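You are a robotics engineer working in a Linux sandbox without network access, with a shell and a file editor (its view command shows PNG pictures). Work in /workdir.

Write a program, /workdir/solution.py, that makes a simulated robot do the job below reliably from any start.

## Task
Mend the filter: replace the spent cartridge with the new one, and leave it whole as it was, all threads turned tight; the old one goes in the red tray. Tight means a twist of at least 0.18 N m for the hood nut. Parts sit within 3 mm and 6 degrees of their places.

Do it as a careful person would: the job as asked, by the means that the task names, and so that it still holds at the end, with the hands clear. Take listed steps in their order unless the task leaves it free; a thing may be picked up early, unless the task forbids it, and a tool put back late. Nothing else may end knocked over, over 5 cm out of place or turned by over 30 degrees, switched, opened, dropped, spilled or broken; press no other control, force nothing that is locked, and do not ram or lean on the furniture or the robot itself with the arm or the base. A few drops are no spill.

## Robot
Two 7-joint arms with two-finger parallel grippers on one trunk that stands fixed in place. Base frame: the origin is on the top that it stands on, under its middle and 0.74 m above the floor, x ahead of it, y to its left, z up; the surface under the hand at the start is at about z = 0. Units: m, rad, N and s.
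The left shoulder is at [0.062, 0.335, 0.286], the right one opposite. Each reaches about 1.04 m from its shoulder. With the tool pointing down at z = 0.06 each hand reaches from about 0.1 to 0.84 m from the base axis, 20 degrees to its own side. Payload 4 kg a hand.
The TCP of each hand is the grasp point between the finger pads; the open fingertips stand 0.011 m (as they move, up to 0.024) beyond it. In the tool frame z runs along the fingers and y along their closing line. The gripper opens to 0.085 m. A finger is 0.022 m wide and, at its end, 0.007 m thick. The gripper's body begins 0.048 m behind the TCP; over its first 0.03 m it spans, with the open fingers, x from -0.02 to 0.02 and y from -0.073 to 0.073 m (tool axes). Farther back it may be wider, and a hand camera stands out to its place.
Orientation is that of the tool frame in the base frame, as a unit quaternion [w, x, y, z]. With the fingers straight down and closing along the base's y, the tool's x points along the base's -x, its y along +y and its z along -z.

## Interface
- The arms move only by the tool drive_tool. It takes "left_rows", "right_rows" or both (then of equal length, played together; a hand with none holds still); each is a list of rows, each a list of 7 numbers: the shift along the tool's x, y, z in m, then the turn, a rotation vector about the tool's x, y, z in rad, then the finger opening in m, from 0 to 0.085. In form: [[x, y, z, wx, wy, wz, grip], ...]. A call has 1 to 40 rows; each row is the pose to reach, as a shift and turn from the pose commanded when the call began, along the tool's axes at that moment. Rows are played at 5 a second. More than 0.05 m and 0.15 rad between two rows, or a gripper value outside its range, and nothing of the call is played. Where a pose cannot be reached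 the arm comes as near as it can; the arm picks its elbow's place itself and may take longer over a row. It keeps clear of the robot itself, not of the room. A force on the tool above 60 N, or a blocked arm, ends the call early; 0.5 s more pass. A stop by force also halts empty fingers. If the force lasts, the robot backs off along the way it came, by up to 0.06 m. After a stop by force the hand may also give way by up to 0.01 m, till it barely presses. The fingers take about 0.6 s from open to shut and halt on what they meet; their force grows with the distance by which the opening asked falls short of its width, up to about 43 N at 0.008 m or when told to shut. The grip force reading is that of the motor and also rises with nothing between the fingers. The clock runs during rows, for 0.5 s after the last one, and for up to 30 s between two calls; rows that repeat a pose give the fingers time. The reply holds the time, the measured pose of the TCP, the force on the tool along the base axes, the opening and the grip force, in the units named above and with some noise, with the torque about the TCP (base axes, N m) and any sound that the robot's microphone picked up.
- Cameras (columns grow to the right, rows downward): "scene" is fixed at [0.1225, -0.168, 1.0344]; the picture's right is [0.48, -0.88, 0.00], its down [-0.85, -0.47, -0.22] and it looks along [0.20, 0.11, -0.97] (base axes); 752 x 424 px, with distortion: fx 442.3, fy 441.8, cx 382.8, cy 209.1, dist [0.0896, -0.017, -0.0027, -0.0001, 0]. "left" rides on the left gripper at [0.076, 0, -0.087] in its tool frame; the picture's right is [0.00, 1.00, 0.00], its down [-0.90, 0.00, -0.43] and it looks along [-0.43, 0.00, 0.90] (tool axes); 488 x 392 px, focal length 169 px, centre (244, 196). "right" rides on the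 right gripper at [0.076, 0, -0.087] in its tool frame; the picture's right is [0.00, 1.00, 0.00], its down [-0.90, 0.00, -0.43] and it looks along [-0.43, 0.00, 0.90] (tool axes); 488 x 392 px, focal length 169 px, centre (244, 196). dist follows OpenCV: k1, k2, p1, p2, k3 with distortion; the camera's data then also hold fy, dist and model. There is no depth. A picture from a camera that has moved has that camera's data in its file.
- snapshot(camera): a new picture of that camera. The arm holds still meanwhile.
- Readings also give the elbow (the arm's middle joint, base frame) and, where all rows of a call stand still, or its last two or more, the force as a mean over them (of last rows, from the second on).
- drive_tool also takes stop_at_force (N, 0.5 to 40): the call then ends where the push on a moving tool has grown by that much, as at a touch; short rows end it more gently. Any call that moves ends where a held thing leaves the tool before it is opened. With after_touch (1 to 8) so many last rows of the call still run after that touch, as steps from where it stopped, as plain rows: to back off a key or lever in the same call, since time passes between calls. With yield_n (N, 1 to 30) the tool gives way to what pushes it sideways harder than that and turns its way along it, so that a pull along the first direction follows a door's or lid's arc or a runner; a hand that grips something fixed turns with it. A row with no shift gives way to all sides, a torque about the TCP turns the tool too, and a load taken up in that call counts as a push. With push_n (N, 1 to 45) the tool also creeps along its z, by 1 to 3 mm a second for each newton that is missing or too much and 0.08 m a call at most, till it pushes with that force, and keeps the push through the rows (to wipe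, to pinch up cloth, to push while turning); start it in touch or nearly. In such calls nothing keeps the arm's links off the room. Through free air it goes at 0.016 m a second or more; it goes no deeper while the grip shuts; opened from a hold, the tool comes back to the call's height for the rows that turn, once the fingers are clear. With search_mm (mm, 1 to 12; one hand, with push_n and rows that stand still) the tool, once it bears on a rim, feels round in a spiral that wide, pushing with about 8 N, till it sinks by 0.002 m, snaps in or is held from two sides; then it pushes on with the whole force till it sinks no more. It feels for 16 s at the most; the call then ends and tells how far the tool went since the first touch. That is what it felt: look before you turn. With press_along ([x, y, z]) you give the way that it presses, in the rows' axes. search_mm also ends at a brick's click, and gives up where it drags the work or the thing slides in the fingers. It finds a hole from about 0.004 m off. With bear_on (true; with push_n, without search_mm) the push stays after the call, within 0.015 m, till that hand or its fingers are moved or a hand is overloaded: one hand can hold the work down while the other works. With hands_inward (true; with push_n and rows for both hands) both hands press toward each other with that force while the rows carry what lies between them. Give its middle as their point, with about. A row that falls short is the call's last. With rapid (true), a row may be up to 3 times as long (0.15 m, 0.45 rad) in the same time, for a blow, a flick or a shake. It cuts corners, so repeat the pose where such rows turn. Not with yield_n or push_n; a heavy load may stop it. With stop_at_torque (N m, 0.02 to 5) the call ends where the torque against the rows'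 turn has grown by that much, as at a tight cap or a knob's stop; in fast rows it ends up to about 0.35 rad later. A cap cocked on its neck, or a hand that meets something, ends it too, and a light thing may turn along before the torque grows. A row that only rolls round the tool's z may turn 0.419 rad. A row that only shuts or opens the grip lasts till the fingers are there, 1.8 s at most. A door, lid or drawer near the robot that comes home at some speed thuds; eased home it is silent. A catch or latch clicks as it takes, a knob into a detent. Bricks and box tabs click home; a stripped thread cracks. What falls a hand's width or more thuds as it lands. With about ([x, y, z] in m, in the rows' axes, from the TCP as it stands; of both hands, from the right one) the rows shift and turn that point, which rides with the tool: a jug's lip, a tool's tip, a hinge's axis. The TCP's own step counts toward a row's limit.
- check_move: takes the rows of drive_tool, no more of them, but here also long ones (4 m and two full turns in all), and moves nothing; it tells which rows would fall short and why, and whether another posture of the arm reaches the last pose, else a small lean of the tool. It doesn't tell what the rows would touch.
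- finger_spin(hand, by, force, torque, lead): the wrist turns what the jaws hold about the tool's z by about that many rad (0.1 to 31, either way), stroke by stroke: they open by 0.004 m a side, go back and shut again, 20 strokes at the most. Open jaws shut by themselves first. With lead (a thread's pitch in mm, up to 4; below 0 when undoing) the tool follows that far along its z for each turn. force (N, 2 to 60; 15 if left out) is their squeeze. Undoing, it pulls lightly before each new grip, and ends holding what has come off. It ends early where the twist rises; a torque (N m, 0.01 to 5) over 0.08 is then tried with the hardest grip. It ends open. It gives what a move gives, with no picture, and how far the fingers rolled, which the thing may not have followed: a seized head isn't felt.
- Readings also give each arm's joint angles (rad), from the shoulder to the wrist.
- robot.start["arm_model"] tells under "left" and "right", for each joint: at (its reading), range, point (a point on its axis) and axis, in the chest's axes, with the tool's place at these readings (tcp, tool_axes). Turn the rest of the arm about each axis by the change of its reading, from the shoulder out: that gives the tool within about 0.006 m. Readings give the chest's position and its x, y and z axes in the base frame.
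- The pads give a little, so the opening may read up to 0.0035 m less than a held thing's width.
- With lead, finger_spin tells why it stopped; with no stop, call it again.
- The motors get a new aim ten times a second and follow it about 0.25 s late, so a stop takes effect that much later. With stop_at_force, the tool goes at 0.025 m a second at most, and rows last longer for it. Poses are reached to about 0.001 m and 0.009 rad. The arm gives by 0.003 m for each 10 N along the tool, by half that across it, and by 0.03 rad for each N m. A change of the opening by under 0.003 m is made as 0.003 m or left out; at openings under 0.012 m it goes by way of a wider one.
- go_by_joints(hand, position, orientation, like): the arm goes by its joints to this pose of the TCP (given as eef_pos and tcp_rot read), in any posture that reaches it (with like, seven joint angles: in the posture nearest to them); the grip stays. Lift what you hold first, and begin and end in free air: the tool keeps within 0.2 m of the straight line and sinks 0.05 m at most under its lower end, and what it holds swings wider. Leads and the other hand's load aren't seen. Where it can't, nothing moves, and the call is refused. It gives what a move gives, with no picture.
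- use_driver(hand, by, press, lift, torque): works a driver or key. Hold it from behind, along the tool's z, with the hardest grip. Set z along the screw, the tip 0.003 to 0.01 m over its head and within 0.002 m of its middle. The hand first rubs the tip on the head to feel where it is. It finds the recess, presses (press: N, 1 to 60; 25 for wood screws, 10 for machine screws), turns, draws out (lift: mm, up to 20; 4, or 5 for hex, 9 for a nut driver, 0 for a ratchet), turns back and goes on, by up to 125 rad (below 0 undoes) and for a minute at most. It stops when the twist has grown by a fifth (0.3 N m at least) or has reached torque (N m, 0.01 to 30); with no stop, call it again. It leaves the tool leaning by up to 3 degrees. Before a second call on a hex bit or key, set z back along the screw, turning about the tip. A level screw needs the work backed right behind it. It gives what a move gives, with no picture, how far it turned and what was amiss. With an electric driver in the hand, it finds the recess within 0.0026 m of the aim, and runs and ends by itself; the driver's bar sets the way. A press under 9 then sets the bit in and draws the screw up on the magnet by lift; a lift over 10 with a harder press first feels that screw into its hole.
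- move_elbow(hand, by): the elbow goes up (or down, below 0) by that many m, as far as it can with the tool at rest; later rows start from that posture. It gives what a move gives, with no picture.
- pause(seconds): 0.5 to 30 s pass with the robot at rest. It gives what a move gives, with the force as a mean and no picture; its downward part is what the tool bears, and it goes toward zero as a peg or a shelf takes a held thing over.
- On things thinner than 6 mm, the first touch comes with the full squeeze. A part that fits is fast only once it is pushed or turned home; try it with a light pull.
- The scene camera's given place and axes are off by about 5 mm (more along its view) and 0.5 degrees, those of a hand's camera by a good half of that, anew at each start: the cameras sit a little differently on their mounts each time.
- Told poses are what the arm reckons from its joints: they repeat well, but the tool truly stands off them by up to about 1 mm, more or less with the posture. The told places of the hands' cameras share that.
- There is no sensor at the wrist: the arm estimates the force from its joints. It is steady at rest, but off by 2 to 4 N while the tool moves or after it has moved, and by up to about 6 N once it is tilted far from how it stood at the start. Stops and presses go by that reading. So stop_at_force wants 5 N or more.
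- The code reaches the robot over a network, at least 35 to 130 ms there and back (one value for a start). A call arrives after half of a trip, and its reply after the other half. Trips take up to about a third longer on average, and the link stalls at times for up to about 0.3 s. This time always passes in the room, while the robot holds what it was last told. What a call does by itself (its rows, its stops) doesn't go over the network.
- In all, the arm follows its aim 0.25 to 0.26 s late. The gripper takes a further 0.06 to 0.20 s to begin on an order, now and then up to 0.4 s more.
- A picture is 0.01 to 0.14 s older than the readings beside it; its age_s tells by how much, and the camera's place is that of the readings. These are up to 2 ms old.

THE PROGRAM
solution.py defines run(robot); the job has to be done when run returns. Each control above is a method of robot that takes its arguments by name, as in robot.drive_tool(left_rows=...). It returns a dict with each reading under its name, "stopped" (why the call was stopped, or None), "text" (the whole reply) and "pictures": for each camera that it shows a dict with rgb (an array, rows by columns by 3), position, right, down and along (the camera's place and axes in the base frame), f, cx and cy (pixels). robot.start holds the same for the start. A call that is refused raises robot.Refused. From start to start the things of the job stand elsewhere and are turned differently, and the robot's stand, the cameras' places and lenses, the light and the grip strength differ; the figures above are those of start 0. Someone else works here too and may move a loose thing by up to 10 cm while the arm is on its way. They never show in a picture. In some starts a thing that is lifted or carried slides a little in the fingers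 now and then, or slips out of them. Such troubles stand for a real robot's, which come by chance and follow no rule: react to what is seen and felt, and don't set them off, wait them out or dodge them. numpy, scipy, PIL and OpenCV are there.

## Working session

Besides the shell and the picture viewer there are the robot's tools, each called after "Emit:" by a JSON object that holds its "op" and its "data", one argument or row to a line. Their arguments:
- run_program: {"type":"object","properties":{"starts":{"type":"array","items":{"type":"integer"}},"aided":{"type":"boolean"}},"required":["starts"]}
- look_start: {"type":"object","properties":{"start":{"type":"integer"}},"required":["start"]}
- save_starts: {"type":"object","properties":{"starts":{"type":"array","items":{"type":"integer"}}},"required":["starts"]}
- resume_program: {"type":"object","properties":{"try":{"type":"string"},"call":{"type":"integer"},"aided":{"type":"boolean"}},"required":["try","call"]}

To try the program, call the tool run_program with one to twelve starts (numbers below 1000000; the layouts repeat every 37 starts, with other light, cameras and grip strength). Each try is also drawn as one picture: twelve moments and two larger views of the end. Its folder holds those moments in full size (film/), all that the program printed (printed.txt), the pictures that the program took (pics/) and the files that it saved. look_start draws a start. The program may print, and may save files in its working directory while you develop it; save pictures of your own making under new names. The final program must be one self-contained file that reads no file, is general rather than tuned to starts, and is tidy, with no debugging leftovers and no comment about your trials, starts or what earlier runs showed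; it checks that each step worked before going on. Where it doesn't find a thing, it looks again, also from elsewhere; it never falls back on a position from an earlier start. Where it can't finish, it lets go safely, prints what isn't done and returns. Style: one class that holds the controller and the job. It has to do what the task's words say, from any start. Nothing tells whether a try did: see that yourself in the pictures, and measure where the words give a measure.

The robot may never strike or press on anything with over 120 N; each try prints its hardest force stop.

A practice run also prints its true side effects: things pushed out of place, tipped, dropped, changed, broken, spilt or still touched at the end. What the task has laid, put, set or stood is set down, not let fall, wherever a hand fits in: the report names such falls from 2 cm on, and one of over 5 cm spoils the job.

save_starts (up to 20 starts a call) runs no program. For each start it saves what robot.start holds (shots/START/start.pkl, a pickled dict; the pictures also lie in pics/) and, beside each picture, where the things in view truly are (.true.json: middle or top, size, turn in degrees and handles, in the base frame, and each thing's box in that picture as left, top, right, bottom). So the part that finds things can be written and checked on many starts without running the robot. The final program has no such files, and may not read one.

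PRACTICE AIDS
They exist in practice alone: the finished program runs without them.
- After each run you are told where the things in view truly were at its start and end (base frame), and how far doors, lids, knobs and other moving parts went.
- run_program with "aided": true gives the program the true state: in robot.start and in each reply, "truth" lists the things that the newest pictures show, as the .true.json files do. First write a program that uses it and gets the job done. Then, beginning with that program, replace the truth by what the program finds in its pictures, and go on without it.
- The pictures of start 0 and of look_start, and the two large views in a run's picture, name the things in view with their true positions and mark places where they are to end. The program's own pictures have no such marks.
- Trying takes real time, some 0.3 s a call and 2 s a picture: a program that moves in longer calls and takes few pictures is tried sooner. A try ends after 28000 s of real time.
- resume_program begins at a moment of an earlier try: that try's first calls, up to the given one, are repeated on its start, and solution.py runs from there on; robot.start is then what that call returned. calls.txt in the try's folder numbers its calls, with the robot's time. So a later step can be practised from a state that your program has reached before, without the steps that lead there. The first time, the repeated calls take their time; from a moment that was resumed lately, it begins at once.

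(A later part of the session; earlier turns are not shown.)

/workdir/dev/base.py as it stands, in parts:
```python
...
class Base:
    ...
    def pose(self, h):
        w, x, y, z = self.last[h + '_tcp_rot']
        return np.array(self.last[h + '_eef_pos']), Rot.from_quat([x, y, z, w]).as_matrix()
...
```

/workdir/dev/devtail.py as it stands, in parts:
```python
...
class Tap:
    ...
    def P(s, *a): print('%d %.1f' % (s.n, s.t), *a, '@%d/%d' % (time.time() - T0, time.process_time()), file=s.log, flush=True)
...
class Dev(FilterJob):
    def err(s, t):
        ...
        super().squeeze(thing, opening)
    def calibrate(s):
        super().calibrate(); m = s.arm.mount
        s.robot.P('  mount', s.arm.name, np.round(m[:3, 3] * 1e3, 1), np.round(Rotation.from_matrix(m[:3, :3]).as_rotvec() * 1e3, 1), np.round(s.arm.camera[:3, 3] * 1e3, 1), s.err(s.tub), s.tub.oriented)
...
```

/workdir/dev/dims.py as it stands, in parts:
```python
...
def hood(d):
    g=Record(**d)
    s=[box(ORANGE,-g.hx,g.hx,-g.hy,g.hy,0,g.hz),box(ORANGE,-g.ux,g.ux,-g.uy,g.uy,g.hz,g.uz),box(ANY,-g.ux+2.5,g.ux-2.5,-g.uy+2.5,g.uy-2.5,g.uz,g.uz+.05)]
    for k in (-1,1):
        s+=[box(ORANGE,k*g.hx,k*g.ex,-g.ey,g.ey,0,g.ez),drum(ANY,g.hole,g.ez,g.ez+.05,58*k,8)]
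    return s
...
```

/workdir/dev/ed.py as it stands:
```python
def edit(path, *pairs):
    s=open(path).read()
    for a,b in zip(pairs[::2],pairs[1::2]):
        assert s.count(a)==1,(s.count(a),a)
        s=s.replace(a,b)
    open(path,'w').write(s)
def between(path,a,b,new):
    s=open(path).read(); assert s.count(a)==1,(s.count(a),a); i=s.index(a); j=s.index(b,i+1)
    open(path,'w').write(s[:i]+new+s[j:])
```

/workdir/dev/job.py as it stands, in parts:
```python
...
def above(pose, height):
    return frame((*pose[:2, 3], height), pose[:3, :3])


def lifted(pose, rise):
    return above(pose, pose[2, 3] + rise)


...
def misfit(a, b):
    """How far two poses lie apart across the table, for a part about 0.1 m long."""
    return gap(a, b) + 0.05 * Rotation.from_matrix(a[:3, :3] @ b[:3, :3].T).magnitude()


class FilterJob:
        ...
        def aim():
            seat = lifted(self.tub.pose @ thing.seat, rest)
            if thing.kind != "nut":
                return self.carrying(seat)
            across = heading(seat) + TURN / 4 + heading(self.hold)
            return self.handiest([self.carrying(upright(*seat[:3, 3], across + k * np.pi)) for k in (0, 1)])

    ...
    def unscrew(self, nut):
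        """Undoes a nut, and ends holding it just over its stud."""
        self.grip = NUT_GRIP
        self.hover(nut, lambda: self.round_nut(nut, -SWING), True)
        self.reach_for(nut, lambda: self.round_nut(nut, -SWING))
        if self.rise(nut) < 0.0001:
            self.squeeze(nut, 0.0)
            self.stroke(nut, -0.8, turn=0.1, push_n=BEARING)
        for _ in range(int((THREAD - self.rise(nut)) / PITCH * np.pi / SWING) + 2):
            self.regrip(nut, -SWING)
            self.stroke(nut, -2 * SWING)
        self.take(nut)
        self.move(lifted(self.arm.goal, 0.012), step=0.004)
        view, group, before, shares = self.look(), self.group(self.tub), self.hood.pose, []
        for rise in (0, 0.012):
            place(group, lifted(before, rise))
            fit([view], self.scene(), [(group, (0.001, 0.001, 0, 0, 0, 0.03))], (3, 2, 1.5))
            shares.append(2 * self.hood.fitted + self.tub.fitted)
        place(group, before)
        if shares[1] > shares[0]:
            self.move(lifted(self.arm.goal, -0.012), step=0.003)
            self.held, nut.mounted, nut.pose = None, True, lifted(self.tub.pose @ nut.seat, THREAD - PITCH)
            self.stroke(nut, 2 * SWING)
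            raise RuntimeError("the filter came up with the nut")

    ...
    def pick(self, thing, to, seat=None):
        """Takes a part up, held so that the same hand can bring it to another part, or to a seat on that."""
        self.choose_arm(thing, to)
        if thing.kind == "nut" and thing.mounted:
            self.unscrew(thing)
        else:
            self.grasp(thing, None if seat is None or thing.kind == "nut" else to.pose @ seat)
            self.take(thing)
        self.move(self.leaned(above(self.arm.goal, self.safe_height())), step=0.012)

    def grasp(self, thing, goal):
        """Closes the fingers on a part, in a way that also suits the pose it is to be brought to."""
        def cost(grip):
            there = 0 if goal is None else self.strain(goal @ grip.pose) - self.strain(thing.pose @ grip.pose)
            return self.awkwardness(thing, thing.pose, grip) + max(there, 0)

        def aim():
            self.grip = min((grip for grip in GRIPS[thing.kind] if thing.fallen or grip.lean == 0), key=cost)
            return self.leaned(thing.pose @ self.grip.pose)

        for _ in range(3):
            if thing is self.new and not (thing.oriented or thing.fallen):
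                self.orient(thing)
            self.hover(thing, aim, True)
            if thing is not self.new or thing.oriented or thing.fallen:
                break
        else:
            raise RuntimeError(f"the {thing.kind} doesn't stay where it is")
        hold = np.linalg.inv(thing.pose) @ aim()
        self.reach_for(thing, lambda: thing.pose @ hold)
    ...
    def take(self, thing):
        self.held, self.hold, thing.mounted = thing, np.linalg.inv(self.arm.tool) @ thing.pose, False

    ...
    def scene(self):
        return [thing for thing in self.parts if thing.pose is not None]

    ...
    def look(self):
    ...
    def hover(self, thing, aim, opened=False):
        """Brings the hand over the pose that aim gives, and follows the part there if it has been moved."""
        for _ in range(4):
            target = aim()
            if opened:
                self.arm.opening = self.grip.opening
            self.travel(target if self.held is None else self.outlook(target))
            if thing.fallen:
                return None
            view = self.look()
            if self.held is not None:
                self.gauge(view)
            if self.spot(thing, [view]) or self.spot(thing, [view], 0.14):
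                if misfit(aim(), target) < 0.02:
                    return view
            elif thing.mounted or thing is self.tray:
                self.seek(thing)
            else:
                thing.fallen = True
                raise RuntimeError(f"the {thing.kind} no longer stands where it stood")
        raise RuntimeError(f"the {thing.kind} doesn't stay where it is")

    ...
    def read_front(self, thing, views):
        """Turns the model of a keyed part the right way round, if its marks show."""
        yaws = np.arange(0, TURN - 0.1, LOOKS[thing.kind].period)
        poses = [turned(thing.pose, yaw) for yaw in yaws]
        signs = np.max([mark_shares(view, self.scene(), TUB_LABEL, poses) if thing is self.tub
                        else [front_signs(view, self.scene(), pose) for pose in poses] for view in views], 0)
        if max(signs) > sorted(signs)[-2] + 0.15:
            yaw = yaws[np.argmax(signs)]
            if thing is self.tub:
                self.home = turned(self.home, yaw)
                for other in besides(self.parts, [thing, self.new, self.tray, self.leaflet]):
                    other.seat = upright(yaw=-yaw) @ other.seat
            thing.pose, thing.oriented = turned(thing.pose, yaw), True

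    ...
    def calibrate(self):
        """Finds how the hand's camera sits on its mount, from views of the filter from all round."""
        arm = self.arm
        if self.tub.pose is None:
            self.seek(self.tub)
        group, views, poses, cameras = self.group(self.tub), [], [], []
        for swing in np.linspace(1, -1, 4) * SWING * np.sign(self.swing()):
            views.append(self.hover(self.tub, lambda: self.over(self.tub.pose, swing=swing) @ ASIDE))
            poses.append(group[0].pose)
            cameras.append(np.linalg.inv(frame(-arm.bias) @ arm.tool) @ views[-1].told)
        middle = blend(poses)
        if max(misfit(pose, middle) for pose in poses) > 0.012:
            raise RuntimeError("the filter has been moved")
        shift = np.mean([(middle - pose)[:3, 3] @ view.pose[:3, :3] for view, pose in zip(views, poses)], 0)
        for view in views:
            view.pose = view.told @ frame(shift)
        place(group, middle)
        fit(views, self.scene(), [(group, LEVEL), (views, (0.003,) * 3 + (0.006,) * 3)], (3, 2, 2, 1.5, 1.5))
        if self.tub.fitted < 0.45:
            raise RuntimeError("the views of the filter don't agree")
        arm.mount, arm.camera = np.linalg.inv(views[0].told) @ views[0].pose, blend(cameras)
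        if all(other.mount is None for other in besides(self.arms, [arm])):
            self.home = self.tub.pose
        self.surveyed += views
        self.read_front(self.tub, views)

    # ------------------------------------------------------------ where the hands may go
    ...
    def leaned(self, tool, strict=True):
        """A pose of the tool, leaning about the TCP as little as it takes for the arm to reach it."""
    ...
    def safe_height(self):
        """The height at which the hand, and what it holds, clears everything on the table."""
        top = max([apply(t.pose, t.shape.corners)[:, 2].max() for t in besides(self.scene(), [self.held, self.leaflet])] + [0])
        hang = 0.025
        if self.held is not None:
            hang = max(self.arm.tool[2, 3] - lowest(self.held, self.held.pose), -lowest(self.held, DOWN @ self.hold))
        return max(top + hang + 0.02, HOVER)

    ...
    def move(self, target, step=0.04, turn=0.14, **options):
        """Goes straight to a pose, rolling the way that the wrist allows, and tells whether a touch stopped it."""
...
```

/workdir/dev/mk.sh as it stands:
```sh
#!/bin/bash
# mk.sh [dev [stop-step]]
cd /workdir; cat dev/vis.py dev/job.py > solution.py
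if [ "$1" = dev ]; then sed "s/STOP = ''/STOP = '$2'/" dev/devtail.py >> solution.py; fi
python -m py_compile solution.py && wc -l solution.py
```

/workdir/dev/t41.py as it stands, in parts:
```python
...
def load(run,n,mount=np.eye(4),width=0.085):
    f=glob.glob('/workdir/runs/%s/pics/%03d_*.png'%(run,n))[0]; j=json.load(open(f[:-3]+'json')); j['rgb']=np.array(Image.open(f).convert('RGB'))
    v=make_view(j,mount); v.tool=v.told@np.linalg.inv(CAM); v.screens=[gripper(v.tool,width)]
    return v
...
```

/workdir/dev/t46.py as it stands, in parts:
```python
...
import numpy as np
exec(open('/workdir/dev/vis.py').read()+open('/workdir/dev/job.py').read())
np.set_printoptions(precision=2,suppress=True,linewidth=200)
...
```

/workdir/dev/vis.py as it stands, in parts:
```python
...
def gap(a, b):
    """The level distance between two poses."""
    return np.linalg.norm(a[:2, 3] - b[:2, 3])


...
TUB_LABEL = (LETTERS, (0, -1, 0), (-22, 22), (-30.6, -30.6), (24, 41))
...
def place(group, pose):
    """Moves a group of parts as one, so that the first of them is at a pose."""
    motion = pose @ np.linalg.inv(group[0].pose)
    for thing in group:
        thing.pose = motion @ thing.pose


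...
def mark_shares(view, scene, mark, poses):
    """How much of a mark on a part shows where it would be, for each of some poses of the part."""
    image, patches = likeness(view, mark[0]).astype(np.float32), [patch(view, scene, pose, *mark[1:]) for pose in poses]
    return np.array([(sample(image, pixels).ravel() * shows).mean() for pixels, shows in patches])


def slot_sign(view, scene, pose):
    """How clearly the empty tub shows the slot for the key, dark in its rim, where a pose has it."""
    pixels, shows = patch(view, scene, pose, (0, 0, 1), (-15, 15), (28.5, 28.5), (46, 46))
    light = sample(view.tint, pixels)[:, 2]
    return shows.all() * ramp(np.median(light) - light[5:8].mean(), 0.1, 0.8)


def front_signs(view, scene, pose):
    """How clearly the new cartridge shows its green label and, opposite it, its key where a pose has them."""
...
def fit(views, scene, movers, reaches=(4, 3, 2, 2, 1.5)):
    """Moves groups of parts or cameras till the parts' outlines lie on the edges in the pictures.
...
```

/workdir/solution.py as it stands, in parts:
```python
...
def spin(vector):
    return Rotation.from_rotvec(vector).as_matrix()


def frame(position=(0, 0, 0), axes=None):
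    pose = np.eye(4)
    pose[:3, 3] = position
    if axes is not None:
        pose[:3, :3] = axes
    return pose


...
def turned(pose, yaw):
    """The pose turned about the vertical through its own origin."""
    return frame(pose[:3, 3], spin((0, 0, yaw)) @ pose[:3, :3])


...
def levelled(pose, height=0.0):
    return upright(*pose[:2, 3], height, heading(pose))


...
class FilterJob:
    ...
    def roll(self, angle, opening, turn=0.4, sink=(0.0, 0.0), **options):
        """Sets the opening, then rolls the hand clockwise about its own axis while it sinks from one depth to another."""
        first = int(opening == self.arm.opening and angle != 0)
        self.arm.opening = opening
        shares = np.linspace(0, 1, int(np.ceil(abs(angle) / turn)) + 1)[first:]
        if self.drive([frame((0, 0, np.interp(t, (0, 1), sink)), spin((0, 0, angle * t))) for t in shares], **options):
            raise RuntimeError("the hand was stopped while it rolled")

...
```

```bash
cd /workdir && cat runs/032_start20417/printed.txt; python - <<'E'
import glob,json,numpy as np
for f in sorted(glob.glob('runs/032_start20417/pics/*.json')):
    n=int(f.split('/')[-1][:3])
    if 170<n<260:
        j=json.load(open(f)); print(n,j['position'],round(np.degrees(np.arctan2(j['right'][1],j['right'][0]))),end=' | ')
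E
```

```text
While trying to put the spent cartridge in the tray: the tray doesn't stay where it is
While trying to put the new cartridge in: the new cartridge has been moved
A nut is tight; the twist on it read 0.36 N m.
A nut is tight; the twist on it read 0.57 N m.
The filter is mended.
174 [0.7993, 0.4309, 0.2282] -75 | 176 [0.659, 0.5234, 0.2269] -23 | 178 [0.661, 0.5226, 0.1941] -24 | 180 [0.6613, 0.5227, 0.1594] -24 | 183 [0.6613, 0.5228, 0.1598] -24 | 186 [0.6269, 0.6464, 0.2273] -60 | 193 [0.6256, 0.6443, 0.229] -60 | 195 [0.7005, 0.4213, 0.228] -114 | 197 [0.7015, 0.4231, 0.1917] -114 | 199 [0.7008, 0.4233, 0.1565] -114 | 203 [0.701, 0.4221, 0.1567] -114 | 206 [0.7779, 0.5623, 0.2378] -29 | 208 [0.7724, 0.5723, 0.2382] -115 | 210 [0.7703, 0.5741, 0.237] -28 | 212 [0.7717, 0.5711, 0.2359] -115 | 216 [0.7704, 0.5741, 0.2365] -28 | 218 [0.772, 0.5697, 0.235] -115 | 220 [0.7701, 0.575, 0.2368] -28 | 222 [0.7918, 0.6353, 0.2448] -28 | 229 [0.7946, 0.6366, 0.2333] -28 | 231 [0.8027, 0.6386, 0.2374] -29 | 233 [0.7064, 0.3527, 0.227] -53 | 235 [0.6771, 0.2815, 0.2273] -98 | 237 [0.6766, 0.2812, 0.1834] -98 | 240 [0.632, 0.4131, 0.228] -53 | 242 [0.6123, 0.3288, 0.228] -98 | 244 [0.6124, 0.3288, 0.1836] -98 | 247 [0.612, 0.3284, 0.148] -98 | 250 [0.6126, 0.3291, 0.1484] -98 | 253 [0.6324, 0.4519, 0.2346] -113 | 255 [0.7003, 0.4224, 0.2362] -114 | 257 [0.7007, 0.4225, 0.2011] -114 | 
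```

```bash
cd /workdir && python - <<'E'
import sys; sys.path.insert(0,'dev')
from ed import edit
edit('dev/job.py','''        self.take(nut)
        self.move(lifted(self.arm.goal, 0.012), step=0.004)
        view, group, before, shares = self.look(), self.group(self.tub), self.hood.pose, []
        for rise in (0, 0.012):
            place(group, lifted(before, rise))
            fit([view], self.scene(), [(group, (0.001, 0.001, 0, 0, 0, 0.03))], (3, 2, 1.5))
            shares.append(2 * self.hood.fitted + self.tub.fitted)
        place(group, before)
        if shares[1] > shares[0]:
            self.move(lifted(self.arm.goal, -0.012), step=0.003)
            self.held, nut.mounted''','''        self.take(nut)
        if not self.comes_free():
            self.held, nut.mounted''',
'''            self.take(thing)
        self.move(self.leaned(above(self.arm.goal, self.safe_height())), step=0.012)
''','''            self.take(thing)
            if gap(thing.pose, self.tub.pose) < 0.06 and not self.comes_free():
                self.held, thing.fallen = None, True
                self.shunned.append(self.arm.tool)
                raise RuntimeError(f"the filter came up with the {thing.kind}")
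        self.move(self.leaned(above(self.arm.goal, self.safe_height())), step=0.012)

    def comes_free(self):
        """Lifts the held part a little and tells whether the filter stays down; if not, both are lowered again."""
        self.move(lifted(self.arm.goal, 0.012), step=0.004)
        view, group, shares = self.look(), self.group(self.tub), []
        before = group[0].pose
        for rise in (0, 0.012):
            place(group, lifted(before, rise))
            fit([view], self.scene(), [(group, (0.001, 0.001, 0, 0, 0, 0.03))], (3, 2, 1.5))
            shares.append((2 * group[0].fitted + self.tub.fitted) / 3)
        place(group, before)
        if shares[1] <= max(shares[0], 0.35):
            return True
        self.move(lifted(self.arm.goal, -0.012), step=0.003)
        return False
''',
'''            target = aim()
            if opened:''','''            target, before = aim(), thing.pose
            if opened:''',
'''                if misfit(aim(), target) < 0.02:
                    return view''','''                if misfit(thing.pose, before) < 0.02:
                    return view''',
'''        signs = np.max([mark_shares(view, self.scene(), TUB_LABEL, poses) if thing is self.tub
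                        else [front_signs(view, self.scene(), pose) for pose in poses] for view in views], 0)
''','''        sign = front_signs if thing is self.new else label_sign if self.hood.mounted else slot_sign
        signs = np.max([[sign(view, self.scene(), pose) for pose in poses] for view in views], 0)
''',
'''        self.surveyed += views
        self.read_front(self.tub, views)''','''        self.surveyed += views
        if self.hood.mounted:
            self.read_front(self.tub, views)''')
edit('dev/vis.py','''def slot_sign(view, scene, pose):''','''def label_sign(view, scene, pose):
    """How clearly the tub shows its lettering where a pose has it."""
    return mark_shares(view, scene, TUB_LABEL, [pose])[0]


def slot_sign(view, scene, pose):''')
E
python dev/undef.py; grep -h "TROUBLE.*slipped" runs/0[23]*/log.txt | sed 's/^[0-9]* [0-9.]* TROUBLE //; s/@.*//' | sort | uniq -c | sort -rn | head -40
```

```text
undefined set()
undefined attr set()
unused {'run'} {'__init__'}
long []
      3 the new cartridge slipped out of the fingers ['put_on', 'pick', 'move', 'drive'] 
      3 the hood slipped out of the fingers ['put_aside', 'pick', 'move', 'drive'] 
      2 the nut slipped out of the fingers ['put_on', 'pick', 'move', 'drive'] 
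      2 the hood slipped out of the fingers ['put_on', 'pick', 'move', 'drive'] 
      2 the hood slipped out of the fingers ['put_aside', 'stand_up', 'park', 'set_down', 'travel', 'move', 'drive'] 
      1 the spent cartridge slipped out of the fingers ['toss', 'pick', 'move', 'drive'] 
      1 the spent cartridge slipped out of the fingers ['discard', 'pick', 'move', 'drive'] 
      1 the nut slipped out of the fingers ['put_on', 'hover', 'travel', 'move', 'drive'] 
      1 the nut slipped out of the fingers ['put_aside', 'stand_up', 'park', 'set_down', 'set_down', 'travel', 'move', 'drive'] 
      1 the nut slipped out of the fingers ['put_aside', 'stand_up', 'park', 'set_down', 'set_down', 'feel', 'move', 'drive'] 
      1 the nut slipped out of the fingers ['put_aside', 'stand_up', 'park', 'set_down', 'feel', 'move', 'drive'] 
      1 the new cartridge slipped out of the fingers ['put_on', 'hover', 'travel', 'move', 'drive'] 
      1 the hood slipped out of the fingers ['put_on', 'hover', 'travel', 'move', 'drive'] 
      1 the hood slipped out of the fingers ['put_aside', 'stand_up', 'park', 'set_down', 'set_down', 'feel', 'move', 'drive'] 
```

```bash
cd /workdir && python - <<'E'
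import sys; sys.path.insert(0,'dev')
from ed import edit
edit('dev/devtail.py','''    def calibrate(s):''','''    def comes_free(s):
        global fit
        plain, rec, kind = fit, [], s.held.kind
        def fit(*a):
            plain(*a); rec.append(round((2 * s.group(s.tub)[0].fitted + s.tub.fitted) / 3, 2))
        try: r = super().comes_free()
        finally: fit = plain
        s.robot.P('  FREE', kind, r, *rec); return r
    def read_front(s, thing, views):
        super().read_front(thing, views); s.robot.P('  FRONT', thing.oriented, s.err(thing))
    def calibrate(s):''')
E
cat > dev/exp_slip.py <<'E'
class Exp(Dev):
    def let_go(s, low, high, wide):
        thing, r = s.held, s.rng
        tool = turned(frame((*r.normal(0, wide, 2), 0)) @ above(s.arm.tool, r.uniform(low, high)), r.normal(0, 12 * wide))
        s.move(tool @ frame(axes=spin((*r.normal(0, 8 * wide, 2), 0))))
        s.held = None; s.roll(0, min(s.arm.width + .012, .085)); s.robot.P('TOSSED', thing.kind, 'z %.3f' % thing.pose[2, 3])
        thing.pose, thing.fallen = levelled(thing.pose), True
        raise RuntimeError('dropped the %s on purpose' % thing.kind)
    def pick(s, thing, to, seat=None):
        key = ('off', s.parts.index(thing) if False else [id(t) for t in s.parts].index(id(thing))); mounted = thing.mounted
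        super().pick(thing, to, seat)
        if mounted and key in s.todo:
            s.todo.remove(key); s.let_go(s.arm.tool[2, 3] - (.015 if thing is s.spent else .03), s.arm.tool[2, 3], .004)
    def bear_down(s, tool):
        key = ('on', [id(t) for t in s.parts].index(id(s.held)))
        if key in s.todo:
            s.todo.remove(key); s.let_go(s.arm.tool[2, 3] + .008, s.arm.tool[2, 3] + .03, .005)
        return super().bear_down(tool)
    def run(s):
        seed = int(abs(s.robot.start['left_eef_pos'][0]) * 1e4 + s.robot.start['pictures']['scene']['f'] * 10); s.rng = r = np.random.default_rng(seed + SEED)
        s.todo = [('off', 0), ('off', 4)] + [[('on', 5), ('on', 0)][r.integers(2)], [('off', 2), ('off', 3), ('on', 2), ('on', 3)][r.integers(4)]]
        s.robot.P('TODO', s.todo); super().run()
def run(robot):
    try: Exp(Tap(robot)).run()
    except SystemExit: pass
SEED = 0
E
dev/mk.sh dev; cat dev/exp_slip.py >> solution.py; python -m py_compile solution.py
```

```text
1623 solution.py
```

Emit:
{"op": "run_program", "data": {
  "starts": [37,38,39,40,41,42,43,44,45,46,47,72],
  "aided": true
}}

```text
start 37: the program ran to its end; ended at 399 s after 212 calls; force stops 0; side effects: ff hood is still touched; picture: runs/034_start37/film.png
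truly, at the start (base frame, m): filter tub middle [0.236, -0.107, 0.033], turned -54.0 degrees; new cartridge middle [0.376, -0.126, 0.028], turned 65.0 degrees; fan hood middle [0.236, -0.107, 0.066], turned -54.0 degrees; hood nut middle [0.202, -0.06, 0.072], turned -54.0 degrees; hood nut middle [0.27, -0.154, 0.072], turned -54.0 degrees; red tray top [0.31, 0.127, 0.004], turned -102.0 degrees; extruder cover middle [0.39, -0.495, 0.007], turned -84.0 degrees; fume filter leaflet middle [0.619, -0.176, 0.133], turned -91.0 degrees; extruder body middle [0.38, -0.595, 0.011], turned -98.0 degrees; tension lever middle [0.27, -0.529, 0.007], turned -80.0 degrees; pivot bush middle [0.28, -0.62, 0.008], turned -90.0 degrees; extruder leaflet middle [0.609, -0.73, 0.133], turned -90.0 degrees; scrap tray middle [0.31, 0.127, 0.013], turned -102.0 degrees
truly, at the end (base frame, m): filter tub middle [0.225, -0.104, 0.033], turned -50.0 degrees; new cartridge middle [0.376, -0.126, 0.028], turned 65.0 degrees; fan hood middle [0.134, -0.21, 0.104], turned -47.0 degrees; hood nut middle [0.077, -0.133, 0.011], turned -37.0 degrees; hood nut middle [0.309, -0.046, 0.021], turned 145.0 degrees; spent cartridge middle [0.226, -0.103, 0.036], turned -50.0 degrees; red tray top [0.31, 0.127, 0.004], turned -102.0 degrees; extruder cover middle [0.39, -0.495, 0.007], turned -84.0 degrees; fume filter leaflet middle [0.619, -0.176, 0.133], turned -91.0 degrees; extruder body middle [0.38, -0.595, 0.011], turned -98.0 degrees; tension lever middle [0.27, -0.529, 0.007], turned -80.0 degrees; pivot bush middle [0.28, -0.62, 0.008], turned -90.0 degrees; extruder leaflet middle [0.609, -0.73, 0.133], turned -90.0 degrees; scrap tray middle [0.31, 0.127, 0.013], turned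 -102.0 degrees
While trying to take the hood off: dropped the hood on purpose
While trying to take the hood off: the arm doesn't get to where it should
While trying to take the hood off: the arm doesn't get to where it should
While trying to take the hood off: the arm doesn't get to where it should
While trying to take the hood off: the arm doesn't get to where it should
While trying to take the hood off: the arm doesn't get to where it should
While trying to take the hood off: the arm doesn't get to where it should
While trying to take the hood off: the arm doesn't get to where it should
While letting go: the arm doesn't get to where it should
While letting go: the arm doesn't get to where it should
Not done: take the hood off; put the spent cartridge in the tray; put the new cartridge in; put the hood on; put the first nut on; tighten the first nut; put the second nut on; tighten the second nut; set the filter straight; check the result

start 38: the program ran to its end; ended at 1230 s after 730 calls; force stops 0; side effects: none; picture: runs/034_start38/film.png
truly, at the start (base frame, m): filter tub middle [0.276, -0.043, 0.033], turned -100.0 degrees; new cartridge middle [0.244, -0.188, 0.028], turned -177.0 degrees; fan hood middle [0.276, -0.043, 0.066], turned -100.0 degrees; hood nut middle [0.286, 0.015, 0.072], turned -100.0 degrees; hood nut middle [0.266, -0.1, 0.072], turned -100.0 degrees; red tray top [0.288, 0.148, 0.004], turned -18.0 degrees; fume filter leaflet middle [0.614, 0.05, 0.133], turned -87.0 degrees; extruder cover middle [0.39, -0.395, 0.007], turned -84.0 degrees; scrap tray middle [0.288, 0.148, 0.013], turned -18.0 degrees; extruder body middle [0.38, -0.495, 0.011], turned -98.0 degrees; tension lever middle [0.27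, -0.429, 0.007], turned -80.0 degrees; pivot bush middle [0.28, -0.52, 0.008], turned -90.0 degrees; extruder leaflet middle [0.609, -0.63, 0.133], turned -90.0 degrees
truly, at the end (base frame, m): filter tub middle [0.276, -0.042, 0.033], turned -100.0 degrees; fan hood middle [0.276, -0.042, 0.066], turned -100.0 degrees; hood nut middle [0.286, 0.015, 0.072], turned 146.0 degrees; hood nut middle [0.266, -0.1, 0.072], turned 92.0 degrees; spent cartridge middle [0.291, 0.148, 0.032], turned -109.0 degrees; red tray top [0.288, 0.148, 0.004], turned -18.0 degrees; scrap tray middle [0.288, 0.148, 0.013], turned -18.0 degrees; pivot bush middle [0.28, -0.52, 0.008], turned -90.0 degrees; tension lever middle [0.27, -0.429, 0.007], turned -80.0 degrees; extruder body middle [0.38, -0.495, 0.011], turned -98.0 degrees; fume filter leaflet middle [0.614, 0.05, 0.133], turned -87.0 degrees; extruder cover middle [0.39, -0.395, 0.007], turned -84.0 degrees; feed knob middle [0.355, -0.73, 0.007], turned 90.0 degrees; idler bearing middle [0.28, -0.74, 0.004], turned -90.0 degrees; extruder leaflet middle [0.609, -0.63, 0.133], turned -90.0 degrees; drive gear middle [0.28, -0.8, 0.007], turned 90.0 degrees
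While trying to take the first nut off: dropped the nut on purpose
While trying to take the first nut off: the nut slipped out of the fingers
While trying to take the hood off: dropped the hood on purpose
While trying to put the spent cartridge in the tray: dropped the spent cartridge on purpose
While trying to put the new cartridge in: the new cartridge slipped out of the fingers
While trying to put the new cartridge in: dropped the new cartridge on purpose
A nut is tight; the twist on it read 0.46 N m.
A nut is tight; the twist on it read 0.46 N m.
The filter is mended.

start 39: the program ran to its end; ended at 1273 s after 726 calls; force stops 0; side effects: none; picture: runs/034_start39/film.png
truly, at the start (base frame, m): filter tub middle [0.343, -0.03, 0.033], turned -35.0 degrees; new cartridge middle [0.288, -0.183, 0.028], turned 171.0 degrees; fan hood middle [0.343, -0.03, 0.066], turned -35.0 degrees; hood nut middle [0.296, 0.003, 0.072], turned -35.0 degrees; hood nut middle [0.391, -0.063, 0.072], turned -35.0 degrees; red tray top [0.274, 0.157, 0.004], turned -106.0 degrees; fume filter leaflet middle [0.542, 0.056, 0.133], turned -91.0 degrees; scrap tray middle [0.274, 0.157, 0.013], turned -106.0 degrees; extruder cover middle [0.34, -0.445, 0.007], turned -84.0 degrees
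truly, at the end (base frame, m): filter tub middle [0.343, -0.029, 0.033], turned -35.0 degrees; fan hood middle [0.342, -0.03, 0.066], turned -35.0 degrees; hood nut middle [0.295, 0.004, 0.072], turned 61.0 degrees; hood nut middle [0.39, -0.063, 0.072], turned 93.0 degrees; spent cartridge middle [0.125, 0.087, 0.032], turned -88.0 degrees; red tray top [0.119, 0.104, 0.004], turned -90.0 degrees; fume filter leaflet middle [0.542, 0.056, 0.133], turned -91.0 degrees; scrap tray middle [0.119, 0.104, 0.013], turned -90.0 degrees; extruder body middle [0.33, -0.545, 0.011], turned -98.0 degrees; tension lever middle [0.22, -0.479, 0.007], turned -80.0 degrees; extruder cover middle [0.34, -0.445, 0.007], turned -84.0 degrees; extruder leaflet middle [0.559, -0.68, 0.133], turned -90.0 degrees; feed knob middle [0.305, -0.78, 0.007], turned 90.0 degrees; idler bearing middle [0.23, -0.79, 0.004], turned -90.0 degrees
While trying to take the second nut off: dropped the nut on purpose
While trying to take the hood off: dropped the hood on purpose
While trying to take the hood off: the hood didn't come to rest where it should
While trying to put the spent cartridge in the tray: dropped the spent cartridge on purpose
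While trying to put the new cartridge in: the new cartridge has been moved
While trying to put the new cartridge in: dropped the new cartridge on purpose
A nut is tight; the twist on it read 0.45 N m.
A nut is tight; the twist on it read 0.42 N m.
The filter is mended.

start 40: the program ran to its end; ended at 1222 s after 738 calls; force stops 0; side effects: none; picture: runs/034_start40/film.png
truly, at the start (base frame, m): filter tub middle [0.3, 0.004, 0.033], turned -116.0 degrees; new cartridge middle [0.425, -0.162, 0.028], turned 88.0 degrees; fan hood middle [0.3, 0.004, 0.066], turned -116.0 degrees; hood nut middle [0.326, 0.056, 0.072], turned -116.0 degrees; hood nut middle [0.275, -0.048, 0.072], turned -116.0 degrees; red tray top [0.39, 0.21, 0.004], turned -64.0 degrees; scrap tray middle [0.39, 0.21, 0.013], turned -64.0 degrees; fume filter leaflet middle [0.596, 0.038, 0.133], turned -94.0 degrees; extruder cover middle [0.39, -0.395, 0.007], turned -84.0 degrees; tension lever middle [0.27, -0.429, 0.007], turned -80.0 degrees
truly, at the end (base frame, m): filter tub middle [0.301, 0.005, 0.033], turned -116.0 degrees; fan hood middle [0.3, 0.005, 0.066], turned -116.0 degrees; hood nut middle [0.326, 0.057, 0.072], turned 65.0 degrees; hood nut middle [0.275, -0.047, 0.072], turned 144.0 degrees; spent cartridge middle [0.392, 0.211, 0.032], turned -61.0 degrees; red tray top [0.39, 0.21, 0.004], turned -64.0 degrees; scrap tray middle [0.39, 0.21, 0.013], turned -64.0 degrees; fume filter leaflet middle [0.596, 0.038, 0.133], turned -94.0 degrees; pivot bush middle [0.28, -0.52, 0.008], turned -90.0 degrees; extruder body middle [0.38, -0.495, 0.011], turned -98.0 degrees; tension lever middle [0.27, -0.429, 0.007], turned -80.0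 degrees; extruder cover middle [0.39, -0.395, 0.007], turned -84.0 degrees; feed knob middle [0.355, -0.73, 0.007], turned 90.0 degrees; idler bearing middle [0.28, -0.74, 0.004], turned -90.0 degrees; extruder leaflet middle [0.609, -0.63, 0.133], turned -90.0 degrees
While trying to take the hood off: dropped the hood on purpose
While trying to put the spent cartridge in the tray: dropped the spent cartridge on purpose
While trying to put the new cartridge in: the new cartridge isn't seen where it should be
While trying to put the new cartridge in: dropped the new cartridge on purpose
A nut is tight; the twist on it read 0.47 N m.
While trying to put the second nut on: dropped the nut on purpose
A nut is tight; the twist on it read 0.36 N m.
The filter is mended.

start 41: the program ran to its end; ended at 1404 s after 862 calls; force stops 0; side effects: none; picture: runs/034_start41/film.png
truly, at the start (base frame, m): filter tub middle [0.405, -0.064, 0.033], turned -70.0 degrees; new cartridge middle [0.275, -0.05, 0.028], turned 80.0 degrees; fan hood middle [0.405, -0.064, 0.066], turned -70.0 degrees; hood nut middle [0.385, -0.009, 0.072], turned -70.0 degrees; hood nut middle [0.425, -0.118, 0.072], turned -70.0 degrees; red tray top [0.199, 0.108, 0.004], turned 55.0 degrees; fume filter leaflet middle [0.611, -0.088, 0.133], turned -92.0 degrees; extruder cover middle [0.39, -0.395, 0.007], turned -84.0 degrees; extruder body middle [0.38, -0.495, 0.011], turned -98.0 degrees; tension lever middle [0.27, -0.429, 0.007], turned -80.0 degrees; scrap tray middle [0.199, 0.108, 0.013], turned 55.0 degrees
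truly, at the end (base frame, m): filter tub middle [0.405, -0.064, 0.033], turned -70.0 degrees; fan hood middle [0.404, -0.064, 0.066], turned -70.0 degrees; hood nut middle [0.385, -0.009, 0.072], turned 173.0 degrees; hood nut middle [0.425, -0.118, 0.072], turned 60.0 degrees; spent cartridge middle [0.2, 0.11, 0.029], turned -18.0 degrees; red tray top [0.199, 0.108, 0.004], turned 55.0 degrees; fume filter leaflet middle [0.611, -0.088, 0.133], turned -92.0 degrees; scrap tray middle [0.199, 0.108, 0.013], turned 55.0 degrees; pivot bush middle [0.28, -0.52, 0.008], turned -90.0 degrees; tension lever middle [0.27, -0.429, 0.007], turned -80.0 degrees; extruder body middle [0.38, -0.495, 0.011], turned -98.0 degrees; extruder cover middle [0.39, -0.395, 0.007], turned -84.0 degrees; idler bearing middle [0.28, -0.74, 0.004], turned -90.0 degrees; feed knob middle [0.355, -0.73, 0.007], turned 90.0 degrees; drive gear middle [0.28, -0.8, 0.007], turned 90.0 degrees; hex screwdriver middle [0.393, -0.881, 0.076], turned -90.0 degrees
While trying to take the hood off: dropped the hood on purpose
While trying to put the spent cartridge in the tray: dropped the spent cartridge on purpose
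While trying to put the new cartridge in: dropped the new cartridge on purpose
While trying to put the hood on: the hood slipped out of the fingers
A nut is tight; the twist on it read 0.37 N m.
While trying to put the second nut on: dropped the nut on purpose
A nut is tight; the twist on it read 0.37 N m.
The filter is mended.

start 42: the program ran to its end; ended at 1393 s after 808 calls; force stops 0; side effects: none; picture: runs/034_start42/film.png
truly, at the start (base frame, m): filter tub middle [0.344, -0.091, 0.033], turned -126.0 degrees; new cartridge middle [0.209, -0.19, 0.028], turned 64.0 degrees; fan hood middle [0.344, -0.091, 0.066], turned -126.0 degrees; hood nut middle [0.378, -0.044, 0.072], turned -126.0 degrees; hood nut middle [0.31, -0.138, 0.072], turned -126.0 degrees; red tray top [0.325, 0.133, 0.004], turned -67.0 degrees; fume filter leaflet middle [0.596, -0.101, 0.133], turned -98.0 degrees; scrap tray middle [0.325, 0.133, 0.013], turned -67.0 degrees; extruder cover middle [0.39, -0.495, 0.007], turned -84.0 degrees; tension lever middle [0.27, -0.529, 0.007], turned -80.0 degrees; extruder body middle [0.38, -0.595, 0.011], turned -98.0 degrees
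truly, at the end (base frame, m): filter tub middle [0.345, -0.089, 0.033], turned -126.0 degrees; fan hood middle [0.345, -0.089, 0.066], turned -126.0 degrees; hood nut middle [0.379, -0.042, 0.072], turned 98.0 degrees; hood nut middle [0.311, -0.136, 0.072], turned 44.0 degrees; spent cartridge middle [0.328, 0.135, 0.029], turned -92.0 degrees; fume filter leaflet middle [0.596, -0.101, 0.133], turned -98.0 degrees; scrap tray middle [0.325, 0.133, 0.013], turned -67.0 degrees; pivot bush middle [0.28, -0.62, 0.008], turned -90.0 degrees; tension lever middle [0.27, -0.529, 0.007], turned -80.0 degrees; extruder body middle [0.38, -0.595, 0.011], turned -98.0 degrees; extruder cover middle [0.39, -0.495, 0.007], turned -84.0 degrees; idler bearing middle [0.28, -0.84, 0.004], turned -90.0 degrees
While trying to take the first nut off: dropped the nut on purpose
While trying to take the hood off: dropped the hood on purpose
While trying to put the spent cartridge in the tray: dropped the spent cartridge on purpose
While trying to put the hood on: dropped the hood on purpose
While trying to put the first nut on: the nut no longer stands where it stood
A nut is tight; the twist on it read 0.36 N m.
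A nut is tight; the twist on it read 0.41 N m.
The filter is mended.

start 43: the program ran to its end; ended at 1244 s after 738 calls; force stops 0; side effects: none; picture: runs/034_start43/film.png
truly, at the start (base frame, m): filter tub middle [0.232, -0.045, 0.033], turned -124.0 degrees; new cartridge middle [0.4, -0.032, 0.028], turned 6.0 degrees; fan hood middle [0.232, -0.045, 0.066], turned -124.0 degrees; hood nut middle [0.264, 0.003, 0.072], turned -124.0 degrees; hood nut middle [0.2, -0.093, 0.072], turned -124.0 degrees; red tray top [0.368, 0.153, 0.004], turned -58.0 degrees; fume filter leaflet middle [0.586, 0.057, 0.133], turned -85.0 degrees; scrap tray middle [0.368, 0.153, 0.013], turned -58.0 degrees; extruder cover middle [0.39, -0.395, 0.007], turned -84.0 degrees; tension lever middle [0.27, -0.429, 0.007], turned -80.0 degrees; extruder body middle [0.38, -0.495, 0.011], turned -98.0 degrees
truly, at the end (base frame, m): filter tub middle [0.232, -0.045, 0.033], turned -124.0 degrees; fan hood middle [0.232, -0.044, 0.066], turned -124.0 degrees; hood nut middle [0.265, 0.003, 0.072], turned -98.0 degrees; hood nut middle [0.2, -0.093, 0.072], turned -121.0 degrees; spent cartridge middle [0.371, 0.154, 0.032], turned -61.0 degrees; red tray top [0.368, 0.153, 0.004], turned -58.0 degrees; scrap tray middle [0.368, 0.153, 0.013], turned -58.0 degrees; pivot bush middle [0.28, -0.52, 0.008], turned -90.0 degrees; tension lever middle [0.27, -0.429, 0.007], turned -80.0 degrees; extruder body middle [0.38, -0.495, 0.011], turned -98.0 degrees; fume filter leaflet middle [0.586, 0.057, 0.133], turned -85.0 degrees; idler bearing middle [0.28, -0.74, 0.004], turned -90.0 degrees; extruder cover middle [0.39, -0.395, 0.007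], turned -84.0 degrees; feed knob middle [0.355, -0.73, 0.007], turned 90.0 degrees; drive gear middle [0.28, -0.8, 0.007], turned 90.0 degrees; hex screwdriver middle [0.393, -0.881, 0.076], turned -90.0 degrees
While trying to take the second nut off: dropped the nut on purpose
While trying to take the hood off: dropped the hood on purpose
While trying to put the spent cartridge in the tray: dropped the spent cartridge on purpose
While trying to put the new cartridge in: dropped the new cartridge on purpose
A nut is tight; the twist on it read 0.43 N m.
A nut is tight; the twist on it read 0.37 N m.
The filter is mended.

start 44: the program ran to its end; ended at 517 s after 238 calls; force stops 0; side effects: none; picture: runs/034_start44/film.png
truly, at the start (base frame, m): filter tub middle [0.493, 0.383, 0.033], turned -113.0 degrees; new cartridge middle [0.599, 0.311, 0.028], turned 9.0 degrees; fan hood middle [0.493, 0.383, 0.066], turned -113.0 degrees; hood nut middle [0.515, 0.436, 0.072], turned -113.0 degrees; hood nut middle [0.47, 0.329, 0.072], turned -113.0 degrees; red tray top [0.723, 0.468, 0.004], turned -146.0 degrees; extruder cover middle [0.35, 0.081, 0.007], turned -129.0 degrees; extruder body middle [0.272, 0.018, 0.011], turned -143.0 degrees; fume filter leaflet middle [0.733, 0.149, 0.133], turned -138.0 degrees; tension lever middle [0.241, 0.142, 0.007], turned -125.0 degrees; pivot bush middle [0.184, 0.071, 0.008], turned -135.0 degrees; extruder leaflet middle [0.338, -0.24, 0.133], turned -135.0 degrees; scrap tray middle [0.723, 0.468, 0.013], turned -146.0 degrees
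truly, at the end (base frame, m): filter tub middle [0.48, 0.358, 0.033], turned -117.0 degrees; new cartridge middle [0.599, 0.311, 0.028], turned 9.0 degrees; fan hood middle [0.48, 0.358, 0.066], turned -117.0 degrees; hood nut middle [0.39, 0.389, 0.021], turned 86.0 degrees; hood nut middle [0.27, 0.281, 0.011], turned 32.0 degrees; red tray top [0.723, 0.468, 0.004], turned -146.0 degrees; extruder cover middle [0.35, 0.081, 0.007], turned -129.0 degrees; tension lever middle [0.241, 0.142, 0.007], turned -125.0 degrees; scrap tray middle [0.723, 0.468, 0.013], turned -146.0 degrees; fume filter leaflet middle [0.733, 0.149, 0.133], turned -138.0 degrees; extruder body middle [0.272, 0.018, 0.011], turned -143.0 degrees; pivot bush middle [0.184, 0.071, 0.008], turned -135.0 degrees
While trying to take the second nut off: dropped the nut on purpose
While trying to take the second nut off: that is out of the arm's reach
While trying to take the second nut off: that is out of the arm's reach
While trying to take the second nut off: that is out of the arm's reach
While trying to take the second nut off: that is out of the arm's reach
While trying to take the second nut off: that is out of the arm's reach
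While trying to take the second nut off: that is out of the arm's reach
While trying to take the second nut off: that is out of the arm's reach
Not done: take the second nut off; take the hood off; put the spent cartridge in the tray; put the new cartridge in; put the hood on; put the first nut on; tighten the first nut; put the second nut on; tighten the second nut; set the filter straight; check the result

start 45: the program ran to its end; ended at 1419 s after 829 calls; force stops 0; side effects: none; picture: runs/034_start45/film.png
truly, at the start (base frame, m): filter tub middle [0.219, -0.092, 0.033], turned -128.0 degrees; new cartridge middle [0.366, 0.02, 0.028], turned 117.0 degrees; fan hood middle [0.219, -0.092, 0.066], turned -128.0 degrees; hood nut middle [0.255, -0.047, 0.072], turned -128.0 degrees; hood nut middle [0.183, -0.138, 0.072], turned -128.0 degrees; red tray top [0.277, 0.168, 0.004], turned -99.0 degrees; fume filter leaflet middle [0.538, -0.104, 0.133], turned -83.0 degrees; extruder cover middle [0.34, -0.445, 0.007], turned -84.0 degrees; scrap tray middle [0.277, 0.168, 0.013], turned -99.0 degrees; extruder body middle [0.33, -0.545, 0.011], turned -98.0 degrees; tension lever middle [0.22, -0.479, 0.007], turned -80.0 degrees; extruder leaflet middle [0.559, -0.68, 0.133], turned -90.0 degrees; pivot bush middle [0.23, -0.57, 0.008], turned -90.0 degrees
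truly, at the end (base frame, m): filter tub middle [0.219, -0.092, 0.033], turned -129.0 degrees; fan hood middle [0.218, -0.092, 0.066], turned -129.0 degrees; hood nut middle [0.255, -0.046, 0.072], turned 89.0 degrees; hood nut middle [0.183, -0.137, 0.072], turned -29.0 degrees; spent cartridge middle [0.278, 0.173, 0.032], turned -12.0 degrees; red tray top [0.277, 0.168, 0.004], turned -99.0 degrees; fume filter leaflet middle [0.538, -0.104, 0.133], turned -83.0 degrees; scrap tray middle [0.277, 0.168, 0.013], turned -99.0 degrees; pivot bush middle [0.23, -0.57, 0.008], turned -90.0 degrees; tension lever middle [0.22, -0.479, 0.007], turned -80.0 degrees; extruder body middle [0.33, -0.545, 0.011], turned -98.0 degrees; idler bearing middle [0.23, -0.79, 0.004], turned -90.0 degrees; feed knob middle [0.305, -0.78, 0.007], turned 90.0 degrees; extruder cover middle [0.34, -0.445, 0.007], turned -84.0 degrees; drive gear middle [0.23, -0.85, 0.007], turned 90.0 degrees
While trying to take the first nut off: dropped the nut on purpose
While trying to take the hood off: dropped the hood on purpose
While trying to take the hood off: the hood isn't seen where it should be
While trying to put the spent cartridge in the tray: dropped the spent cartridge on purpose
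While trying to put the hood on: dropped the hood on purpose
A nut is tight; the twist on it read 0.46 N m.
While trying to put the second nut on: the nut no longer stands where it stood
A nut is tight; the twist on it read 0.30 N m.
The filter is mended.

start 46: the program ran to its end; ended at 1325 s after 753 calls; force stops 0; side effects: none; picture: runs/034_start46/film.png
truly, at the start (base frame, m): filter tub middle [0.55, 0.532, 0.033], turned -163.0 degrees; new cartridge middle [0.526, 0.287, 0.028], turned -44.0 degrees; fan hood middle [0.55, 0.532, 0.066], turned -163.0 degrees; hood nut middle [0.605, 0.549, 0.072], turned -163.0 degrees; hood nut middle [0.494, 0.515, 0.072], turned -163.0 degrees; red tray top [0.745, 0.673, 0.004], turned -125.0 degrees; extruder body middle [0.343, 0.088, 0.011], turned -143.0 degrees; extruder cover middle [0.421, 0.152, 0.007], turned -129.0 degrees; extruder leaflet middle [0.409, -0.169, 0.133], turned -135.0 degrees; pivot bush middle [0.255, 0.141, 0.008], turned -135.0 degrees; tension lever middle [0.312, 0.213, 0.007], turned -125.0 degrees; feed knob middle [0.159, -0.06, 0.007], turned 45.0 degrees; idler bearing middle [0.099, -0.014, 0.004], turned -135.0 degrees; cap screw middle [0.138, -0.138, 0.022], turned 45.0 degrees
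truly, at the end (base frame, m): filter tub middle [0.55, 0.532, 0.033], turned -163.0 degrees; fan hood middle [0.549, 0.532, 0.066], turned -163.0 degrees; hood nut middle [0.605, 0.549, 0.072], turned -21.0 degrees; hood nut middle [0.494, 0.516, 0.072], turned 131.0 degrees; spent cartridge middle [0.734, 0.668, 0.032], turned -125.0 degrees; red tray top [0.745, 0.673, 0.004], turned -125.0 degrees; hex screwdriver middle [0.079, -0.194, 0.076], turned -135.0 degrees; scrap tray middle [0.745, 0.673, 0.013], turned -125.0 degrees; extruder leaflet middle [0.409, -0.169, 0.133], turned -135.0 degrees; feed knob middle [0.159, -0.06, 0.007], turned 45.0 degrees; idler bearing middle [0.099, -0.014, 0.004], turned -135.0 degrees; fume filter leaflet middle [0.817, 0.255, 0.133], turned -137.0 degrees; drive gear middle [0.057, -0.057, 0.007], turned 45.0 degrees; extruder body middle [0.343, 0.088, 0.011], turned -143.0 degrees; pressure spring middle [0.018, -0.117, 0.009], turned -135.0 degrees; spring rest middle [0.018, -0.117, 0.003], turned -135.0 degrees
While trying to take the hood off: dropped the hood on purpose
While trying to put the spent cartridge in the tray: dropped the spent cartridge on purpose
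While trying to put the new cartridge in: dropped the new cartridge on purpose
While trying to put the new cartridge in: the new cartridge slipped out of the fingers
A nut is tight; the twist on it read 0.35 N m.
While trying to put the second nut on: dropped the nut on purpose
A nut is tight; the twist on it read 0.49 N m.
The filter is mended.

start 47: the program ran to its end; ended at 1547 s after 842 calls; force stops 0; side effects: none; picture: runs/034_start47/film.png
truly, at the start (base frame, m): filter tub middle [0.601, 0.371, 0.033], turned -139.0 degrees; new cartridge middle [0.452, 0.28, 0.028], turned 150.0 degrees; fan hood middle [0.601, 0.371, 0.066], turned -139.0 degrees; hood nut middle [0.644, 0.41, 0.072], turned -139.0 degrees; hood nut middle [0.557, 0.333, 0.072], turned -139.0 degrees; red tray top [0.725, 0.507, 0.004], turned -124.0 degrees; extruder cover middle [0.35, 0.081, 0.007], turned -129.0 degrees; extruder body middle [0.272, 0.018, 0.011], turned -143.0 degrees; tension lever middle [0.241, 0.142, 0.007], turned -125.0 degrees; pivot bush middle [0.184, 0.071, 0.008], turned -135.0 degrees; extruder leaflet middle [0.338, -0.24, 0.133], turned -135.0 degrees; scrap tray middle [0.725, 0.507, 0.013], turned -124.0 degrees; feed knob middle [0.088, -0.131, 0.007], turned 45.0 degrees
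truly, at the end (base frame, m): filter tub middle [0.602, 0.371, 0.033], turned -139.0 degrees; fan hood middle [0.602, 0.371, 0.066], turned -139.0 degrees; hood nut middle [0.646, 0.409, 0.072], turned -111.0 degrees; hood nut middle [0.558, 0.333, 0.072], turned -148.0 degrees; spent cartridge middle [0.728, 0.505, 0.029], turned -145.0 degrees; red tray top [0.725, 0.507, 0.004], turned -124.0 degrees; fume filter leaflet middle [0.792, 0.273, 0.133], turned -133.0 degrees; scrap tray middle [0.725, 0.507, 0.013], turned -124.0 degrees; extruder leaflet middle [0.338, -0.24, 0.133], turned -135.0 degrees; extruder body middle [0.272, 0.018, 0.011], turned -143.0 degrees; hex screwdriver middle [0.008, -0.265, 0.076], turned -135.0 degrees; feed knob middle [0.088, -0.131, 0.007], turned 45.0 degrees; pivot bush middle [0.184, 0.071, 0.008], turned -135.0 degrees; cap screw middle [0.043, -0.233, 0.022], turned 45.0 degrees; extruder cover middle [0.35, 0.081, 0.007], turned -129.0 degrees; idler bearing middle [0.028, -0.085, 0.004], turned -135.0 degrees
While trying to take the first nut off: dropped the nut on purpose
While trying to take the hood off: dropped the hood on purpose
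While trying to take the hood off: the hood didn't come to rest where it should
While trying to put the spent cartridge in the tray: dropped the spent cartridge on purpose
While trying to put the new cartridge in: dropped the new cartridge on purpose
While trying to put the hood on: the hood isn't seen where it should be
A nut is tight; the twist on it read 0.35 N m.
While trying to put the second nut on: the nut no longer stands where it stood
A nut is tight; the twist on it read 0.36 N m.
The filter is mended.

start 72: the program ran to its end; ended at 1273 s after 776 calls; force stops 0; side effects: none; picture: runs/034_start72/film.png
truly, at the start (base frame, m): filter tub middle [0.223, 0.033, 0.033], turned -113.0 degrees; new cartridge middle [0.369, -0.117, 0.028], turned 94.0 degrees; fan hood middle [0.223, 0.033, 0.066], turned -113.0 degrees; hood nut middle [0.246, 0.087, 0.072], turned -113.0 degrees; hood nut middle [0.2, -0.02, 0.072], turned -113.0 degrees; red tray top [0.387, 0.068, 0.004], turned -3.0 degrees; fume filter leaflet middle [0.623, -0.017, 0.133], turned -89.0 degrees; extruder cover middle [0.39, -0.395, 0.007], turned -84.0 degrees; scrap tray middle [0.387, 0.068, 0.013], turned -3.0 degrees; extruder body middle [0.38, -0.495, 0.011], turned -98.0 degrees; tension lever middle [0.27, -0.429, 0.007], turned -80.0 degrees
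truly, at the end (base frame, m): filter tub middle [0.298, 0.27, 0.033], turned 175.0 degrees; fan hood middle [0.299, 0.27, 0.066], turned 176.0 degrees; hood nut middle [0.356, 0.265, 0.072], turned 31.0 degrees; hood nut middle [0.24, 0.274, 0.072], turned 19.0 degrees; spent cartridge middle [0.388, 0.066, 0.032], turned -179.0 degrees; scrap tray middle [0.387, 0.068, 0.013], turned -3.0 degrees; pivot bush middle [0.28, -0.52, 0.008], turned -90.0 degrees; tension lever middle [0.27, -0.429, 0.007], turned -80.0 degrees; extruder body middle [0.38, -0.495, 0.011], turned -98.0 degrees; idler bearing middle [0.28, -0.74, 0.004], turned -90.0 degrees; feed knob middle [0.355, -0.73, 0.007], turned 90.0 degrees; extruder cover middle [0.39, -0.395, 0.007], turned -84.0 degrees; drive gear middle [0.28, -0.8, 0.007], turned 90.0 degrees; hex screwdriver middle [0.393, -0.881, 0.076], turned -90.0 degrees; fume filter leaflet middle [0.623, -0.017, 0.133], turned -89.0 degrees
While trying to take the first nut off: dropped the nut on purpose
While trying to take the hood off: dropped the hood on purpose
While trying to take the hood off: the filter came up with the hood
While trying to take the hood off: the hood didn't come to rest where it should
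While trying to put the spent cartridge in the tray: dropped the spent cartridge on purpose
While trying to put the new cartridge in: dropped the new cartridge on purpose
A nut is tight; the twist on it read 0.39 N m.
A nut is tight; the twist on it read 0.53 N m.
The filter is mended.
```

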